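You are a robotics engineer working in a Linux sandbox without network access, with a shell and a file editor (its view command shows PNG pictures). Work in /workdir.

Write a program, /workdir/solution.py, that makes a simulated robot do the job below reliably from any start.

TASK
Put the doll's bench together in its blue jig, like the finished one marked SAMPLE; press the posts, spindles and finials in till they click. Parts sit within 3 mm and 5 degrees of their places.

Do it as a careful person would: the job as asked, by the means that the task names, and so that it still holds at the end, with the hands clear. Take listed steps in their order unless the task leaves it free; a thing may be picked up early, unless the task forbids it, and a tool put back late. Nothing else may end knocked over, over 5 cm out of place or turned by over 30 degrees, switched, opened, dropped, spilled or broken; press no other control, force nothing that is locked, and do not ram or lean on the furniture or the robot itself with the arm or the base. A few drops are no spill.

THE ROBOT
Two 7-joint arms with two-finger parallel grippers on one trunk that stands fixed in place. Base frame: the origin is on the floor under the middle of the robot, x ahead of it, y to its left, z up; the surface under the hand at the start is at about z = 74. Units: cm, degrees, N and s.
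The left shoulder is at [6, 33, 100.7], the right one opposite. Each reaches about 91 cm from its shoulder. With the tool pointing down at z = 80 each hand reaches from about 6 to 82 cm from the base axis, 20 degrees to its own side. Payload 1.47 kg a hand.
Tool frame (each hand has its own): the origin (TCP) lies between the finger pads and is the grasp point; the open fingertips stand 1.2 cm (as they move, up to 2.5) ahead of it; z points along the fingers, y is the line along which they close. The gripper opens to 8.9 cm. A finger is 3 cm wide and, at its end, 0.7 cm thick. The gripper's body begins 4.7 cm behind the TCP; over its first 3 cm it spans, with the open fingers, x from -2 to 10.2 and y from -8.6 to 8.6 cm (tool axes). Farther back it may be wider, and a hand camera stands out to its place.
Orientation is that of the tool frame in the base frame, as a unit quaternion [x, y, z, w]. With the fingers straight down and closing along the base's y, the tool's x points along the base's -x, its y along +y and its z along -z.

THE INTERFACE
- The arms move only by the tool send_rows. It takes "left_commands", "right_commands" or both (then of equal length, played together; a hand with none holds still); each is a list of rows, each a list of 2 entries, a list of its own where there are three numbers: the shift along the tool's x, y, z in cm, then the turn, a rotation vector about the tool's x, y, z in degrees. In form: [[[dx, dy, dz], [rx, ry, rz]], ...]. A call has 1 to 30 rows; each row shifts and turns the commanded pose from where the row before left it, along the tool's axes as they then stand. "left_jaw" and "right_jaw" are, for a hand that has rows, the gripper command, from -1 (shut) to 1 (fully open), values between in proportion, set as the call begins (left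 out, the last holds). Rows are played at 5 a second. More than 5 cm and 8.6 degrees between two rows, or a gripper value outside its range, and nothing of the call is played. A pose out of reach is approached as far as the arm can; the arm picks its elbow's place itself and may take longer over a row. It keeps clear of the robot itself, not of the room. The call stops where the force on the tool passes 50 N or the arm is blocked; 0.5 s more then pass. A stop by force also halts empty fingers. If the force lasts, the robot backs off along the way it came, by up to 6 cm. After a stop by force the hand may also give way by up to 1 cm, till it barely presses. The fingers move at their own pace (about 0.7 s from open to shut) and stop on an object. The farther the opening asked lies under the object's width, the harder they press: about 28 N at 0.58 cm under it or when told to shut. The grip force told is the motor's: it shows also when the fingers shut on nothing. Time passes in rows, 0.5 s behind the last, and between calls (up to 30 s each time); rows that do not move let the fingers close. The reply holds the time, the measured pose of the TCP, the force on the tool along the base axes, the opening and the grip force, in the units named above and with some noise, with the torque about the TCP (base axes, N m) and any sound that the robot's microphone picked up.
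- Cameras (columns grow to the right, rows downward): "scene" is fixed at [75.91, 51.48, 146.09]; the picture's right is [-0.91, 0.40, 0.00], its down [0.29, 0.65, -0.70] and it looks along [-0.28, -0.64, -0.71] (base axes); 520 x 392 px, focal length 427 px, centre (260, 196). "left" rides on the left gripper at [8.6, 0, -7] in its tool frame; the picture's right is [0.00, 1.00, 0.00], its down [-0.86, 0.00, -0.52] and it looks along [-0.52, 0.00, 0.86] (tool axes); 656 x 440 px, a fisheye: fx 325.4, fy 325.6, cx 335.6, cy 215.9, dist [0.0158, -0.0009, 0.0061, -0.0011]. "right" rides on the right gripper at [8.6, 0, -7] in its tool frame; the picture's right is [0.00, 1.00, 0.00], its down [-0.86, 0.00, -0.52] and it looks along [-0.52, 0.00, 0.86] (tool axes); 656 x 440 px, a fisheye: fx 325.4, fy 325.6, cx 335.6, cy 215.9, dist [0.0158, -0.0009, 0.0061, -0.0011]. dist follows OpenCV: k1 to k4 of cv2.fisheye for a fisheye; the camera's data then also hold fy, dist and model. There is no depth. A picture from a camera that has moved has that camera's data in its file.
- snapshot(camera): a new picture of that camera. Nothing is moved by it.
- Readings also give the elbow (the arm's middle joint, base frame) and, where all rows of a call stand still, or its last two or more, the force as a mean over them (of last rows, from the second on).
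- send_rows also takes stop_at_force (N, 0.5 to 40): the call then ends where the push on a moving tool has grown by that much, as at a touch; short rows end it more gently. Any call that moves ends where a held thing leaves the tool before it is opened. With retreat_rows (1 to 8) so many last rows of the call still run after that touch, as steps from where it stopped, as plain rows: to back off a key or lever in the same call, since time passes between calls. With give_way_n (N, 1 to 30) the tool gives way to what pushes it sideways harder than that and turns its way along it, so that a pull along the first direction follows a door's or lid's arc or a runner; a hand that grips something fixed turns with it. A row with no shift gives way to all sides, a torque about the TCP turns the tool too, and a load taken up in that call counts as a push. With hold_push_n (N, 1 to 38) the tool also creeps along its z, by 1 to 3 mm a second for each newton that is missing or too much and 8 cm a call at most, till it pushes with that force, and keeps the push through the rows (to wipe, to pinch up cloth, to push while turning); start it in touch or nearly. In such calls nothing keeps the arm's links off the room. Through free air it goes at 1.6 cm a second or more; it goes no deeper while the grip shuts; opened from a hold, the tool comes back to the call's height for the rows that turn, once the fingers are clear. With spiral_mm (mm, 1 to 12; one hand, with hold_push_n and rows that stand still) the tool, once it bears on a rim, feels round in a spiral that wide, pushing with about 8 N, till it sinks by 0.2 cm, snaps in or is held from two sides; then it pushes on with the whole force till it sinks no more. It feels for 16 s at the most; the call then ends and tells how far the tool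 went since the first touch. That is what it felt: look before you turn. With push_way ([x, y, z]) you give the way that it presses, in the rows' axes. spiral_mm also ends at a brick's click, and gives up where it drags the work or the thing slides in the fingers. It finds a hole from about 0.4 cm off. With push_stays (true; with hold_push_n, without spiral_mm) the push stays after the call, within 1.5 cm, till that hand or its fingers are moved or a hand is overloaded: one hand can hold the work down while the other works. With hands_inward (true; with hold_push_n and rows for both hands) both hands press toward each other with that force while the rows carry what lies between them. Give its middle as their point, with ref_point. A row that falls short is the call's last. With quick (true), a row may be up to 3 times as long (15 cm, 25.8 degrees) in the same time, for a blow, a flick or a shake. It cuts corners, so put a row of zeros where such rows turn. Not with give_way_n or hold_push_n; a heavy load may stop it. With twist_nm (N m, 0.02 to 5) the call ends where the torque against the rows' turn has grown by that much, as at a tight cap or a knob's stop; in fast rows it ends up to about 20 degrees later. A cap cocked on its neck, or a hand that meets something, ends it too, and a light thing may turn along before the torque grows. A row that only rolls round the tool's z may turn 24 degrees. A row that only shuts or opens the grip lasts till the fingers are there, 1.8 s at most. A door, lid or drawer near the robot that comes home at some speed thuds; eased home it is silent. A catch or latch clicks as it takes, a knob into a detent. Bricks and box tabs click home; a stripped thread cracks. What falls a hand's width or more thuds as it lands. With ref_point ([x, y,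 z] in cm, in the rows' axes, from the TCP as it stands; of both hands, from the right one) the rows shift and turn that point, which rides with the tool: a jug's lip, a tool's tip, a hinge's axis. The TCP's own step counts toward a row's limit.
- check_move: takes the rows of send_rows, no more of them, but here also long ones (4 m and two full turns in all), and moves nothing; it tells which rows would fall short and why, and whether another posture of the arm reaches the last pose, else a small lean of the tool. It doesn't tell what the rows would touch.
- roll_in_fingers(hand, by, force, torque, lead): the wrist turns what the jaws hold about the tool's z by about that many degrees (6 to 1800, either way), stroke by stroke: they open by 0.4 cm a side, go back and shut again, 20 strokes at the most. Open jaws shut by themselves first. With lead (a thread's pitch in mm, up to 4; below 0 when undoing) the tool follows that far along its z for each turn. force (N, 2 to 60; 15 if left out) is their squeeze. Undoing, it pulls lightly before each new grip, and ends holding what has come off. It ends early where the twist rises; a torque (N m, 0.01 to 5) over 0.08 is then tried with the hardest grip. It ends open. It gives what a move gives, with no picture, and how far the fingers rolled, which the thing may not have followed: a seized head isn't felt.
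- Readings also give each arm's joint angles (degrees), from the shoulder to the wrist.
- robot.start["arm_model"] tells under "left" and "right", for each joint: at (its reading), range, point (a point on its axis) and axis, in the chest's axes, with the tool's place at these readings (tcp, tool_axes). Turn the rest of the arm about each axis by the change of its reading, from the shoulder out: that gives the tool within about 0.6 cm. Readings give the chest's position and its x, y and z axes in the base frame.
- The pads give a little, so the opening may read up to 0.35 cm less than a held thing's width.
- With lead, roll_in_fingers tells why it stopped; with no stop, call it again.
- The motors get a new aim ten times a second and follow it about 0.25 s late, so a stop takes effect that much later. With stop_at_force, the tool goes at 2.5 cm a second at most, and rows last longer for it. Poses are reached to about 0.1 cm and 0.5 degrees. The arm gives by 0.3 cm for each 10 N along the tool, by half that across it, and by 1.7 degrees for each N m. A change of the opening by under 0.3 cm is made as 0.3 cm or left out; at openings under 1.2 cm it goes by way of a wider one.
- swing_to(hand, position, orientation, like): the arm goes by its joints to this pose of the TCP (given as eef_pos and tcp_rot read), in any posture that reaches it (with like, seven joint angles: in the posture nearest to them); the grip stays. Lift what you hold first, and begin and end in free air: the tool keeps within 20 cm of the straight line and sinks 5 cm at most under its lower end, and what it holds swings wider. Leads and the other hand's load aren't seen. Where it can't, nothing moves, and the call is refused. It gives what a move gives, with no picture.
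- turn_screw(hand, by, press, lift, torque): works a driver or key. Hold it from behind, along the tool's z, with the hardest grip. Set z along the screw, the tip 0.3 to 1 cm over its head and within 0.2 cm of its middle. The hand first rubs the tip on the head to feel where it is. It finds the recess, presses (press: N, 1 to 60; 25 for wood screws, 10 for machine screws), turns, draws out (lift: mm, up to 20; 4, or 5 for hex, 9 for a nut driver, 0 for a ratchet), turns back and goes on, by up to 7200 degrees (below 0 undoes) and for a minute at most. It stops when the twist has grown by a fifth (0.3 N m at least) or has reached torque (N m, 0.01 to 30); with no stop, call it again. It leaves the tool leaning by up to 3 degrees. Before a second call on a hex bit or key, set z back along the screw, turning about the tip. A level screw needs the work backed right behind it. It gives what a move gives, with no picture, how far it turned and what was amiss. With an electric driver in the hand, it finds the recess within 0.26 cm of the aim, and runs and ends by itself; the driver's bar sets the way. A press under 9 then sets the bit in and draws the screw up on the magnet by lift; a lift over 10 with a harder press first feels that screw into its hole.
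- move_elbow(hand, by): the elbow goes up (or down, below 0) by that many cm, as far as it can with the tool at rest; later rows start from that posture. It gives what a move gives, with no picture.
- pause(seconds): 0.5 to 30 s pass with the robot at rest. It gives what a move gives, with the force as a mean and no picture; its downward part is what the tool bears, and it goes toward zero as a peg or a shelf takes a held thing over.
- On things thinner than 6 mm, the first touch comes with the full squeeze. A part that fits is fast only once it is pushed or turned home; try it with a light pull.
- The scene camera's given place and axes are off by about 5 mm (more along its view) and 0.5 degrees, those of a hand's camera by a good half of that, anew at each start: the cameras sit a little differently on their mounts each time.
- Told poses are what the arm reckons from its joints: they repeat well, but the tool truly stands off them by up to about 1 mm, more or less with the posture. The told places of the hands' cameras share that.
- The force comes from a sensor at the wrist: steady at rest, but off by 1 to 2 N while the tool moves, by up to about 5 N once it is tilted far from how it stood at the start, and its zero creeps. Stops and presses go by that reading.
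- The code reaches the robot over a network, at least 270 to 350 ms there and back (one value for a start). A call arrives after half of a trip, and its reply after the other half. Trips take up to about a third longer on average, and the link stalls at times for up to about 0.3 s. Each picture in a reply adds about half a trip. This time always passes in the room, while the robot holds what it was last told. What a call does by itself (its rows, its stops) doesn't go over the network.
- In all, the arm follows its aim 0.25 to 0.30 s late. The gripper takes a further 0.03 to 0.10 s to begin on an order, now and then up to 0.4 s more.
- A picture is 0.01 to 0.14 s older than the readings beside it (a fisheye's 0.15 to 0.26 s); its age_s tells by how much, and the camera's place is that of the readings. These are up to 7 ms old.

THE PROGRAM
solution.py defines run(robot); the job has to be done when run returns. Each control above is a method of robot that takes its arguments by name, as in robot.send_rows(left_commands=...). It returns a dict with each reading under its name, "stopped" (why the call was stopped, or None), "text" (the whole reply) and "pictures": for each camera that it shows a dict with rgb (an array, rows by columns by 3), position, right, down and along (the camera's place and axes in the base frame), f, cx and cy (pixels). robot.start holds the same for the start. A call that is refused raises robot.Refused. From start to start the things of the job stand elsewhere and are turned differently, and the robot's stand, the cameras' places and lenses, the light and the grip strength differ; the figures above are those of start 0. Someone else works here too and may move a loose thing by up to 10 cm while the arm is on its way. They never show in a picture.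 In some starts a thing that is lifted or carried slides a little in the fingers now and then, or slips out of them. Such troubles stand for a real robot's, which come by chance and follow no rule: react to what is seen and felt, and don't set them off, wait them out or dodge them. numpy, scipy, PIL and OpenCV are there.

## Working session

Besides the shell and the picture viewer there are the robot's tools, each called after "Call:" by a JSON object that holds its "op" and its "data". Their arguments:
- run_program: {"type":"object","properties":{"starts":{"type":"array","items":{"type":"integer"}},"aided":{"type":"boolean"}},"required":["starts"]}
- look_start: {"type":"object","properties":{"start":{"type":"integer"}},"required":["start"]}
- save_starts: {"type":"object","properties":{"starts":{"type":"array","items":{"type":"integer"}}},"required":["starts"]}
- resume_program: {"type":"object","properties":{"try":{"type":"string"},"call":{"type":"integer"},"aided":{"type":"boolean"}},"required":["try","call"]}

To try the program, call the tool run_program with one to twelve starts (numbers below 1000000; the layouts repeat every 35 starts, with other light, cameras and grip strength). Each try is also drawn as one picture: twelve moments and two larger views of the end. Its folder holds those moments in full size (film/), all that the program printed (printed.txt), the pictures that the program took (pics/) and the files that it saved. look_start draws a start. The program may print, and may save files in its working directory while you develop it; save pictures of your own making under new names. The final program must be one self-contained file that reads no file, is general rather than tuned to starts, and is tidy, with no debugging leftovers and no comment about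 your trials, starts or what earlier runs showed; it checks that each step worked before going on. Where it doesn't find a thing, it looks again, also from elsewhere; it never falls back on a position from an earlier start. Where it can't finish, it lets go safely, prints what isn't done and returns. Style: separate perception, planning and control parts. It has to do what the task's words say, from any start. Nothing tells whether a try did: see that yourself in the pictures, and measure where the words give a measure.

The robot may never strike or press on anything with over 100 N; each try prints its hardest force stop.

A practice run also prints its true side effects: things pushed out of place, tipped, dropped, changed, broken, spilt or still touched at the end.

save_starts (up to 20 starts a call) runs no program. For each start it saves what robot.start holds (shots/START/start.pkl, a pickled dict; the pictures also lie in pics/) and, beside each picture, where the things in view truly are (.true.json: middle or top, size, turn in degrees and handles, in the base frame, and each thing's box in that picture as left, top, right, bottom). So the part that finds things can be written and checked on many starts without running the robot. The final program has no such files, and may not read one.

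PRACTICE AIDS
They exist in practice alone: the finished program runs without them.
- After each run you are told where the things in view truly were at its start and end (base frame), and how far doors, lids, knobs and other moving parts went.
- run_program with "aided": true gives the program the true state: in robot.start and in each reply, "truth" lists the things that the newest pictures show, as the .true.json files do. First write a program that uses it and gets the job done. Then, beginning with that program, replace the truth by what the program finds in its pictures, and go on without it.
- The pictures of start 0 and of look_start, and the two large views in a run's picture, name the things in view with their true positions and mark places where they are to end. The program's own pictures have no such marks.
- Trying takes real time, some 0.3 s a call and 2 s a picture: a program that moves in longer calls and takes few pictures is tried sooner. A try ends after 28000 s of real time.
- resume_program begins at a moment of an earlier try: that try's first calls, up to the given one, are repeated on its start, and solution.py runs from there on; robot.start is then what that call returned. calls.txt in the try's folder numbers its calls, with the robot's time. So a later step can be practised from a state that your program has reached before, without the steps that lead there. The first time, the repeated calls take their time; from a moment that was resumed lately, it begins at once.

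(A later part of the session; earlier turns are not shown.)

```bash
cd /workdir && ls src dev && wc -l src/*.py && cat build.sh && cat src/a_geo.py
```

```text
dev:
base.py
cam.py
e1.py
e10.py
e11.py
e2.py
e3.py
e4.py
e5.py
e6.py
e7.py
e8.py
e9.py
ex.py
kin.py
lib.py
show.py
st18.py
state11.pkl
t1.py
t10.py
t11.py
t12.py
t13.py
t2.py
t3.py
t4.py
t5.py
t6.py
t7.py
t8.py
t9.py
trace.py
truth.py

src:
a_geo.py
b1_view.py
b2_fit.py
b3_find.py
c1_plan.py
c2_grasp.py
d_ctl.py
  130 src/a_geo.py
  229 src/b1_view.py
  195 src/b2_fit.py
  206 src/b3_find.py
  268 src/c1_plan.py
  275 src/c2_grasp.py
  138 src/d_ctl.py
 1441 total
#!/bin/bash
# usage: build.sh dev/eN.py  (experiment)
cd /workdir; cat src/a_*.py src/b*.py src/c*.py src/d*.py dev/trace.py dev/ex.py "$@" > solution.py; python3 -m py_compile solution.py
"""Assembles the doll's bench in its jig: legs, seat, posts, spindles, crest rail, finials.

The file has five parts: geometry, perception, planning, control and the job itself.
Lengths are in cm, angles in degrees, and poses are 4 x 4 matrices in the base frame.
"""
from collections import Counter
from dataclasses import dataclass, field, replace
from itertools import product
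from typing import NamedTuple

import cv2
import numpy as np
from scipy.linalg import block_diag
from scipy.ndimage import grey_dilation, maximum_filter1d
from scipy.spatial.transform import Rotation

# ======================================================================================
# Geometry
# ======================================================================================

X, Y, Z = np.eye(3)


def unit(v):
    v = np.asarray(v, float)
    return v / np.maximum(np.linalg.norm(v, axis=-1, keepdims=True), 1e-12)


def turn(vector):
    """Rotation matrix of a rotation vector in degrees."""
    return Rotation.from_rotvec(np.asarray(vector, float), degrees=True).as_matrix()


def turn_vector(rotation):
    return Rotation.from_matrix(rotation).as_rotvec(degrees=True)


def pose(position=(0, 0, 0), rotation=np.eye(3)):
    frame = np.eye(4)
    frame[:3, :3], frame[:3, 3] = rotation, position
    return frame


def inverse(frame):
    return pose(-frame[:3, :3].T @ frame[:3, 3], frame[:3, :3].T)


def place(frame, points):
    """Points given in a frame, expressed in that frame's parent."""
    return np.asarray(points, float) @ frame[:3, :3].T + frame[:3, 3]


def shifted(frame, by):
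    return pose(frame[:3, 3] + by, frame[:3, :3])


def heading(angle):
    return np.array([np.cos(np.radians(angle)), np.sin(np.radians(angle)), 0.0])


def bearing(vector):
    return np.degrees(np.arctan2(vector[1], vector[0]))


def angle_between(a, b):
    return np.degrees(np.arccos(np.clip(unit(a) @ unit(b), -1, 1)))


def turn_onto(a, b):
    """The smallest rotation that takes direction a to direction b."""
    axis = np.cross(a, b)
    if np.linalg.norm(axis) < 1e-9:
        axis = np.cross(a, X if abs(unit(a)[0]) < 0.9 else Y)
    return turn(unit(axis) * angle_between(a, b))


def axes_from(y, z):
    """Rotation whose second and third columns are y and z."""
    z = unit(z)
    y = unit(y - (y @ z) * z)
    return np.column_stack([np.cross(y, z), y, z])


def distance(a, b):
    """How far two poses lie apart: (cm, degrees)."""
    return (np.linalg.norm(a[:3, 3] - b[:3, 3]),
            np.linalg.norm(turn_vector(a[:3, :3].T @ b[:3, :3])))


def between(a, b, step=4.5, step_angle=7.5):
    """Evenly spaced poses from a (left out) to b."""
    span, angle = distance(a, b)
    count = max(1, int(np.ceil(max(span / step, angle / step_angle))))
    swing = turn_vector(a[:3, :3].T @ b[:3, :3])
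    return [pose(a[:3, 3] + (b[:3, 3] - a[:3, 3]) * t, a[:3, :3] @ turn(swing * t))
            for t in np.arange(1, count + 1) / count]


def pointing(azimuth, lean=0.0):
    """Tool rotation with level jaws: fingers lean towards the azimuth, camera behind them."""
    return turn(Z * azimuth) @ turn(-Y * lean) @ np.diag([-1.0, 1.0, -1.0])


@dataclass
class Solid:
    """An obstacle: a box with half sizes, swollen by a radius."""
    frame: np.ndarray
    half: np.ndarray
    radius: float = 0.0

    @staticmethod
    def capsule(a, b, radius):
        return Solid(pose((a + b) / 2, turn_onto(Z, b - a)), Z * np.linalg.norm(b - a) / 2, radius)

    def distances(self, points):
        excess = np.abs((points - self.frame[:3, 3]) @ self.frame[:3, :3]) - self.half
        outside = np.linalg.norm(np.maximum(excess, 0), axis=-1)
        return outside + np.minimum(excess.max(-1), 0) - self.radius

    def hides(self, eye, points):
        """Which of the points lie behind this solid, seen from the eye."""
        start = place(inverse(self.frame), eye)
        rays = place(inverse(self.frame), points) - start
        rays = np.where(np.abs(rays) < 1e-9, 1e-9, rays)
        half = self.half + 0.9 * self.radius
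        one, other = (half - start) / rays, (-half - start) / rays
        enter, leave = np.minimum(one, other).max(-1), np.maximum(one, other).min(-1)
        return (enter < leave) & (enter < 0.99) & (leave > 0)
```

```bash
cd /workdir && cat src/b1_view.py src/b2_fit.py
```

```text
# ======================================================================================
# Perception: pictures and shapes
# ======================================================================================

OUTLINE, CREASE, RIM = range(3)


# Materials: least and most warmth (red over blue), and least and most pinkness (both over green),
# counted from the tint of the mat.
BROWN = np.array([0.39, 3.0, -0.3, 1.0])
DUSKY = np.array([0.27, 3.0, -0.1, 1.0])
PALE = np.array([0.14, 0.8, -0.1, 0.5])
BLUE = np.array([-3.0, -0.13, -0.1, 1.0])
GREEN = np.array([-0.15, 0.12, -0.2, 0.16])
GREY = np.array([-0.1, 0.14, 0.05, 0.3])


def likeness(tints, material):
    """From 0 to 1, how well the tints suit the material."""
    inside = np.minimum(tints - material[..., 0::2], material[..., 1::2] - tints)
    return np.clip(0.5 + inside / 0.1, 0, 1).prod(-1)


@dataclass
class Camera:
    """What has been learnt about a hand's camera."""
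    mount: np.ndarray = field(default_factory=pose)     # its true place, in its told frame
    mat_tint: np.ndarray = field(default_factory=lambda: np.zeros(2))


class View:
    """A picture from a hand's fisheye camera, and where it was taken."""

    def __init__(self, picture, camera, blockers=()):
        axes = np.array([picture["right"], picture["down"], picture["along"]], float).T
        self.told = pose(picture["position"], Rotation.from_matrix(axes).as_matrix())
        self.camera, self.blockers = camera, list(blockers)
        self.correction = pose()    # how far the arm stood off its told place
        self.slack = (0.0, 0.0)     # by how much (cm, degrees) a fit may correct that
        self.focal = np.array([picture["f"], picture["fy"]], float)
        self.centre = np.array([picture["cx"], picture["cy"]], float)
        self.distortion = [*picture["dist"][::-1], 1.0]
        self.image = cv2.GaussianBlur(picture["rgb"].astype(np.float32), (0, 0), 0.6)

    @property
    def frame(self):
        return self.correction @ self.told @ self.camera.mount

    @property
    def eye(self):
        return self.frame[:3, 3]

    def project(self, points):
        local = place(inverse(self.frame), points)
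        aside = np.maximum(np.linalg.norm(local[..., :2], axis=-1), 1e-9)
        angle = np.arctan2(aside, local[..., 2])
        scale = angle * np.polyval(self.distortion, angle ** 2) / aside
        return local[..., :2] * scale[..., None] * self.focal + self.centre

    def shows(self, points, blockers=()):
        """Which of the points lie within the picture and in the open."""
        pixels = self.project(points)
        seen = ((pixels > 4) & (pixels < np.array(self.image.shape[1::-1]) - 5)).all(-1)
        seen &= np.linalg.norm(pixels - self.centre, axis=-1) < 335
        for solid in [*self.blockers, *blockers]:
            seen &= ~solid.hides(self.eye, points)
        return seen

    def colours(self, pixels):
        flat = pixels.reshape(len(pixels), -1, 2).astype(np.float32)
        found = cv2.remap(self.image, flat, None, cv2.INTER_LINEAR, borderMode=cv2.BORDER_REPLICATE)
        return found.reshape(*pixels.shape[:-1], 3)

    def tints(self, colours):
        """Warmth and pinkness of colours, whatever their brightness and the camera's cast."""
        tints = np.log(colours + 6.0) @ np.float32([[1, 1], [0, -2], [-1, 1]]) - self.camera.mat_tint
        return np.where(colours[..., :1] > 238, np.maximum(tints, [0.25, 0.1]), tints)  # glare: wood


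class Edges(NamedTuple):
    """Points on the edges of a shape, as they show from some place."""
    points: np.ndarray
    directions: np.ndarray
    outward: np.ndarray
    kinds: np.ndarray
    materials: np.ndarray

    @staticmethod
    def of(pieces, material):
        """From pieces (points, direction, outward side, kind)."""
        vectors = [np.vstack([np.broadcast_to(piece[k], piece[0].shape) for piece in pieces])
                   for k in range(3)]
        kinds = np.concatenate([[piece[3]] * len(piece[0]) for piece in pieces])
        return Edges(*vectors, kinds, np.tile(material, (len(kinds), 1)))

    def only(self, which):
        return Edges(*(column[which] for column in self))

    def placed(self, frame):
        return self._replace(points=place(frame, self.points), outward=self.outward @ frame[:3, :3].T,
                             directions=self.directions @ frame[:3, :3].T)


class Block:
    """A box about its middle, with round holes (x, y, radius) in its top and bottom."""

    def __init__(self, name, size, material, top=(), bottom=()):
        self.name, self.half, self.material = name, np.array(size) / 2, material
        self.middle = np.zeros(3)
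        self.top, self.bottom = (np.array(holes, float).reshape(-1, 3) for holes in (top, bottom))

    def solids(self, frame, margin=0.0):
        return [Solid(frame, self.half, margin)]

    def lies(self):
        """The ways in which it may lie along x: (rotation, length, width, height)."""
        length, width, height = 2 * self.half
        ways = [(turn(Z * yaw) @ turn(X * roll), length, width, height)
                for roll in (0, 180) for yaw in ((0, 180) if self.top[:, 1].sum() else (0,))]
        return ways + [(turn(X * roll), length, height, width) for roll in (90, -90) if height > width]

    def edges(self, eye):
        found = []
        for a, b, c in ((0, 1, 2), (1, 2, 0), (2, 0, 1)):
            along, first, second = np.eye(3)[[a, b, c]]
            count = int(2.2 * (2 * self.half[a]) ** 0.85) + 3
            spots = np.linspace(0.15 - self.half[a], self.half[a] - 0.15, count)[:, None]
            for one, other in ((1, 1), (1, -1), (-1, 1), (-1, -1)):
                corner = one * first * self.half[b] + other * second * self.half[c]
                facing = np.array([one * first, other * second]) @ unit(eye - corner)
                if facing.max() > 0 and (facing.min() < 0 or facing.min() > 0.15):
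                    found.append((corner + spots * along, along, one * first + other * second,
                                  CREASE if facing.min() > 0 else OUTLINE))
        ring = np.array([heading(angle) for angle in range(0, 360, 24)])
        for side, holes in ((1, self.top), (-1, self.bottom)):
            for x, y, radius in holes:
                middle = np.array([x, y, side * self.half[2]])
                if side * unit(eye - middle)[2] > 0.25:
                    found.append((middle + radius * ring, np.cross(Z, ring), -ring, RIM))
        return Edges.of(found, self.material)


class Lathe:
    """A turned part along z from its lower tip, given by (height, radius) pairs."""

    def __init__(self, name, profile, material, tint):
        self.name, self.profile = name, np.array(profile, float)
        self.material, self.tint = material, np.array(tint)
        self.length, self.radius = self.profile.max(0)
        self.middle = Z * self.length / 2

    def solids(self, frame, margin=0.0):
        half = np.array([0, 0, self.length / 2 - 0.6 * self.radius])
        return [Solid(frame @ pose(self.middle), half, self.radius + margin)]

    def lies(self):
        return [(turn(Z * yaw) @ turn(Y * 90), self.length, 2 * self.radius, 2 * self.radius)
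                for yaw in (0, 180)]

    def radius_at(self, heights):
        return np.interp(heights, *self.profile.T, left=0, right=0)

    def edges(self, eye):
        corners = np.vstack([[0, 0], self.profile, [self.length, 0]])
        slopes = unit(np.diff(corners, axis=0))     # (up, out) along each piece of the profile
        away, towards = np.hypot(*eye[:2]), np.arctan2(eye[1], eye[0])
        found = []
        for start, end, (up, out) in zip(corners, corners[1:], slopes):
            cosine = (start[1] - out * (start[0] - eye[2]) / max(up, 1e-6)) / max(away, 1e-6)
            count = int(np.linalg.norm(end - start) / 0.16 + 0.5)
            if abs(cosine) < 1 and count:
                spots = start + (end - start) * (np.arange(count)[:, None] + 0.5) / count
                for side in (-1, 1):
                    radial = heading(np.degrees(towards + side * np.arccos(cosine)))
                    found.append((spots[:, :1] * Z + spots[:, 1:] * radial, up * Z + out * radial,
                                  up * radial - out * Z, OUTLINE))
        angles = towards + np.radians(np.arange(6, 360, 12))
        ring = np.column_stack([np.cos(angles), np.sin(angles), 0 * angles])
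        for (height, radius), before, after in zip(self.profile, slopes, slopes[1:]):
            points = height * Z + radius * ring
            normals = [up * ring - out * Z for up, out in (before, after)]
            grazed = np.prod([((eye - points) * normal).sum(1) for normal in normals], 0) < 0
            found.append((points[grazed], np.cross(Z, ring[grazed]), sum(normals)[grazed], OUTLINE))
        edges = Edges.of(found, self.material)
        beside = edges.points + 0.03 * unit(edges.outward)
        rays = beside[:, None] + unit(beside - eye)[:, None] * np.linspace(-6, 6, 121)[:, None]
        return edges.only((np.hypot(rays[..., 0], rays[..., 1]) >= self.radius_at(rays[..., 2])).all(1))


class Group:
    """Shapes that stand at fixed places to one another, given as (shape, frame) pairs."""

    def __init__(self, members):
        self.members, self.middle = members, np.zeros(3)

    def solids(self, frame, margin=0.0):
        return [solid for shape, own in self.members for solid in shape.solids(frame @ own, margin)]

    def edges(self, eye):
        solids, found = self.solids(pose()), []
        for (shape, frame), own in zip(self.members, solids):
            edges = shape.edges(place(inverse(frame), eye)).placed(frame)
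            hidden = [solid.hides(eye, edges.points) for solid in solids if solid is not own]
            found.append(edges.only(~np.any(hidden, 0)) if hidden else edges)
        return Edges(*map(np.concatenate, zip(*found)))


LEG_SPOTS = [(x, y) for x in (-8, 8) for y in (-1.8, 1.8)]
BACK_SPOTS = [(x, 0.43 if abs(x) == 10 else 0.33) for x in (-10, -6.6, -3.3, 0, 3.3, 6.6, 10)]
JIG = Block("jig", (24, 9, 3.4), BLUE, top=[(x, y, 0.615) for x, y in LEG_SPOTS])
SEAT = Block("seat", (23, 5.8, 1.6), BROWN, top=[(x, 1.9, radius) for x, radius in BACK_SPOTS],
             bottom=[(x, y, 0.41) for x, y in LEG_SPOTS])
RAIL = Block("crest rail", (22.6, 1.6, 2.6), BROWN, top=[(-10, 0, 0.32), (10, 0, 0.32)],
             bottom=[(x, 0, radius) for x, radius in BACK_SPOTS])
LEG = Lathe("leg", [
    (0, 0.41), (0.19, 0.59), (3.28, 0.6), (3.29, 0.65), (3.49, 0.75), (3.81, 0.59), (5.0, 0.75),
    (5.84, 0.81), (6.38, 0.73), (6.84, 0.6), (7.12, 0.78), (7.8, 0.76), (7.81, 0.4), (8.72, 0.39),
    (8.9, 0.22)], BROWN, (0.91, 0.11))
POST = Lathe("post", [
    (0, 0.28), (0.17, 0.44), (1.04, 0.45), (1.05, 0.74), (1.34, 0.75), (1.8, 0.6), (2.12, 0.69),
    (2.44, 0.74), (5.32, 0.73), (5.76, 0.6), (6.07, 0.56), (6.44, 0.73), (6.83, 0.55), (8.04, 0.7),
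    (8.05, 0.44), (8.73, 0.44), (8.9, 0.3)], BROWN, (0.85, 0.31))
SPINDLE = Lathe("spindle", [
    (0, 0.19), (0.13, 0.34), (1.04, 0.35), (1.05, 0.59), (1.4, 0.6), (1.66, 0.54), (2.15, 0.6),
    (4.41, 0.6), (5.01, 0.45), (5.34, 0.52), (5.68, 0.42), (8.0, 0.35), (8.76, 0.35), (8.9, 0.22)],
    PALE, (0.27, 0.19))
FINIAL = Lathe("finial", [
    (0, 0.2), (0.15, 0.35), (0.79, 0.35), (0.8, 0.68), (1.04, 0.68), (1.18, 0.63), (1.5, 0.74),
    (1.9, 0.77), (2.3, 0.74), (2.78, 0.51), (3.0, 0.15)], DUSKY, (0.52, 0.28))
# ======================================================================================
# Perception: fitting shapes to pictures
# ======================================================================================

SAMPLING = 0.5      # pixels between the colours read across an edge


def modes(shift, twist, axes=np.eye(3)):
    """The six ways of being off (shift, turn in radians), as columns one spread long."""
    return block_diag(axes * shift, axes * np.radians(twist))


def motion(step, pivot):
    """The move by a step (shift, turn in radians about the pivot)."""
    rotation = turn(np.degrees(step[3:]))
    return pose(pivot + step[:3] - rotation @ pivot, rotation)


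@dataclass
class Guess:
    """A shape at a pose that may be off by the spreads (shift in cm, turn in degrees)."""
    shape: object
    frame: np.ndarray
    shift: object = 0.2
    twist: object = 2.0
    axes: np.ndarray = field(default_factory=lambda: np.eye(3))     # along which they count
    pivot: np.ndarray = field(default_factory=lambda: np.zeros(3))  # in the shape's frame
    support: float = 0.0    # share of the edges in view that the pictures bear out
    seen: int = 0           # number of edge points in view

    @property
    def middle(self):
        return place(self.frame, self.shape.middle)

    @property
    def evidence(self):
        return (self.support - 0.4) * self.seen

    def solids(self, margin=0.0):
        return self.shape.solids(self.frame, margin)

    def modes(self):
        return modes(self.shift, self.twist, self.axes)

    def move(self, amounts):
        self.frame = motion(self.modes() @ amounts, place(self.frame, self.pivot)) @ self.frame


class Probe:
    """The colours of a view along short lines across the edges of a guess."""

    def __init__(self, view, guess, blockers, reach):
        frame, self.view = guess.frame, view
        edges = guess.shape.edges(place(inverse(frame), view.eye)).placed(frame)
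        across = np.cross(unit(edges.points - view.eye), unit(edges.directions))
        keep = view.shows(edges.points, blockers) & (np.linalg.norm(across, axis=1) > 0.25)
        across = unit(across) * np.sign((across * edges.outward).sum(1, keepdims=True))
        self.points, self.across, self.kinds = edges.points[keep], across[keep], edges.kinds[keep]
        self.pixel = np.linalg.norm(self.points - view.eye, axis=1, keepdims=True) / view.focal[0]
        self.slopes = self.slopes_about(place(frame, guess.pivot)) @ guess.modes()
        self.offsets = np.arange(-reach, reach + SAMPLING / 2, SAMPLING)
        self.scores = self.contrast = np.zeros((0, len(self.offsets)))
        if keep.any():
            self._read(edges.materials[keep, None])

    def slopes_about(self, pivot):
        """By how many pixels the edge points move for a shift, and for a turn about the pivot."""
        return np.hstack([self.across, np.cross(self.points - pivot, self.across)]) / self.pixel

    def _read(self, materials):
        view, margin = self.view, 4
        middle = view.project(self.points)
        step = view.project(self.points + self.pixel * self.across) - middle
        offsets = self.offsets[0] + SAMPLING * np.arange(-margin, len(self.offsets) + margin)
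        colours = view.colours(middle[:, None] + offsets[:, None] * step[:, None])
        like = likeness(view.tints(colours), materials)
        inside, outside = like[:, :-2 * margin], like[:, 2 * margin:]
        change = colours[:, margin + 1:1 - margin] - colours[:, margin - 1:-1 - margin]
        self.contrast = np.linalg.norm(change, axis=-1)
        strength = np.tanh(self.contrast / (0.16 * colours[:, margin:-margin].mean(-1) + 8))
        sharpest = maximum_filter1d(self.contrast, 7, axis=1)
        strength *= (self.contrast / (sharpest + 1e-6)) ** 2
        kinds = self.kinds[:, None]
        self.scores = strength * inside * np.select(
            [kinds == OUTLINE, kinds == CREASE], [1 - 0.5 * outside, 0.6 * outside],
            change.sum(-1) < 0)

    def rate(self, amounts, blur):
        """How well the edges would be borne out after each of these moves of the guess."""
        scores = grey_dilation(self.scores, structure=-(np.arange(-8, 9)[None] / blur / 4) ** 2)
        index = np.rint((amounts @ self.slopes.T - self.offsets[0]) / SAMPLING).astype(int)
        index = np.clip(index, 0, len(self.offsets) - 1)
        return scores[np.arange(len(scores)), index].sum(1)

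    def matches(self, blur):
        """For each point, the offset in pixels of the edge that suits it best, and its score."""
        rows = np.arange(len(self.scores))
        left, middle, right = self.contrast[:, :-2], self.contrast[:, 1:-1], self.contrast[:, 2:]
        scores = self.scores[:, 1:-1] * ((middle >= left) & (middle > right))
        best = (scores / (1 + (self.offsets[1:-1] / blur) ** 2)).argmax(1)
        left, middle, right = left[rows, best], middle[rows, best], right[rows, best]
        fraction = np.clip((right - left) / np.maximum(4 * middle - 2 * left - 2 * right, 1e-6), -1, 1)
        return self.offsets[1:-1][best] + SAMPLING * fraction, scores[rows, best]


def search(guess, views, blockers):
    """Moves a guess to where its edges are best borne out, within its spreads."""
    chance, moved = np.random.default_rng(0), np.zeros(6)
    for scale in (1.0, 0.3):
        probes = [Probe(view, guess, blockers, 1) for view in views]
        blurs = [np.linalg.norm(probe.slopes, axis=1) for probe in probes]
        if not sum(map(len, blurs)):
            break
        blur = scale * np.percentile(np.concatenate(blurs), 80)
        probes = [Probe(view, guess, blockers, np.ceil(min(3 * blur + 2, 45))) for view in views]
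        probes = [probe for probe in probes if len(probe.points)]
        count = sum(len(probe.points) for probe in probes)
        best = np.zeros((1, 6))
        for narrowing in (1.2, 0.5, 0.25, 0.12):
            tries = best[chance.integers(len(best), size=500)]
            tries = np.vstack([best, tries + scale * narrowing * chance.normal(size=tries.shape)])
            rating = sum(probe.rate(tries, max(blur * narrowing / 3, 0.7)) for probe in probes)
            best = tries[np.argsort(0.008 * ((tries + moved) ** 2).sum(1) - rating / count)[:10]]
        guess.move(best[0])
        moved += best[0]
    return moved


def fit(guesses, views, blockers=(), mount=(0.0, 0.0)):
    """Brings the guesses into line with the views.

    Each view may give way by its slack. With mount (cm, degrees) the place of the camera on its
    hand is corrected as well.
    """
    def in_front(guess):
        return sum((other.solids() for other in guesses if other is not guess), list(blockers))

    # The unknowns, in units of their spreads: six for each guess, each view and the mount, and
    # one for each guess by which blur makes its outline seem wider or narrower.
    count = len(guesses) + len(views) + 1
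    size, camera = 6 * count + len(guesses), views[0].camera
    total = np.zeros(size)
    for g, guess in enumerate(guesses):
        total[6 * g:6 * g + 6] = search(guess, views, in_front(guess))
    for v, view in enumerate(views, len(guesses)):
        shift = view.eye - place(inverse(view.correction), view.eye)
        so_far = [*shift, *np.radians(turn_vector(view.correction[:3, :3]))]
        total[6 * v:6 * v + 6] = np.linalg.pinv(modes(*view.slack)) @ so_far
    for reach, blur in ((4, 2.5), (3, 1.5), (2.5, 1.0), (2.5, 1.0)):
        pieces = [(np.zeros((0, size)), [], [], [])]
        for (g, guess), (v, view) in product(enumerate(guesses), enumerate(views, len(guesses))):
            probe = Probe(view, guess, in_front(guess), reach)
            if len(probe.points):
                block, own = np.zeros((len(probe.points), size)), -probe.slopes_about(view.eye)
                block[:, 6 * g:6 * g + 6] = probe.slopes
                block[:, 6 * v:6 * v + 6] = own @ modes(*view.slack)
                block[:, 6 * count - 6:6 * count] = own @ modes(*mount, view.frame[:3, :3])
                block[:, 6 * count + g] = 0.15 * (probe.kinds == OUTLINE)
                pieces.append((block, *probe.matches(blur), [g] * len(block)))
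        rows, offsets, scores, owners = map(np.concatenate, zip(*pieces))
        total[6 * count:] = 0
        step = np.zeros(size)
        for _ in range(6):
            weights = scores / (1 + ((offsets - rows @ step) / (0.6 * blur)) ** 2) ** 2
            step = np.linalg.solve(rows.T * weights @ rows + np.eye(size),
                                   rows.T * weights @ offsets - total)
        total += step
        amounts = step[:6 * count].reshape(count, 6)
        borne_out = (scores > 0.25) & (np.abs(offsets - rows @ step) < 1.0)
        for g, guess in enumerate(guesses):
            guess.move(amounts[g])
            guess.seen = int((owners == g).sum())
            guess.support = borne_out[owners == g].sum() / max(guess.seen, 1)
        for view, own in zip(views, amounts[len(guesses):]):
            view.correction = motion(modes(*view.slack) @ own, view.eye) @ view.correction
        camera.mount = camera.mount @ motion(modes(*mount) @ amounts[-1], np.zeros(3))


def register(view, guess, slack, blockers=()):
    """Corrects a view so that it agrees on the guess; False if it doesn't bear the guess out."""
    own = replace(guess, shift=0.4, twist=1.0, axes=np.eye(3))
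    fit([own], [view], blockers)
    view.correction = guess.frame @ inverse(own.frame) @ view.correction
    view.slack = slack
    return own.support > 0.5 and own.seen > 60


def calibrate(guess, views):
    """Finds how a camera sits on its hand, from views of one thing at different angles."""
    views = [view for view in views if register(view, guess, (0.04, 0.1))]
    if len(views) < 3:
        return False
    for _ in range(2):
        fit([guess], views, mount=(0.3, 0.4))
    return guess.support > 0.7
```

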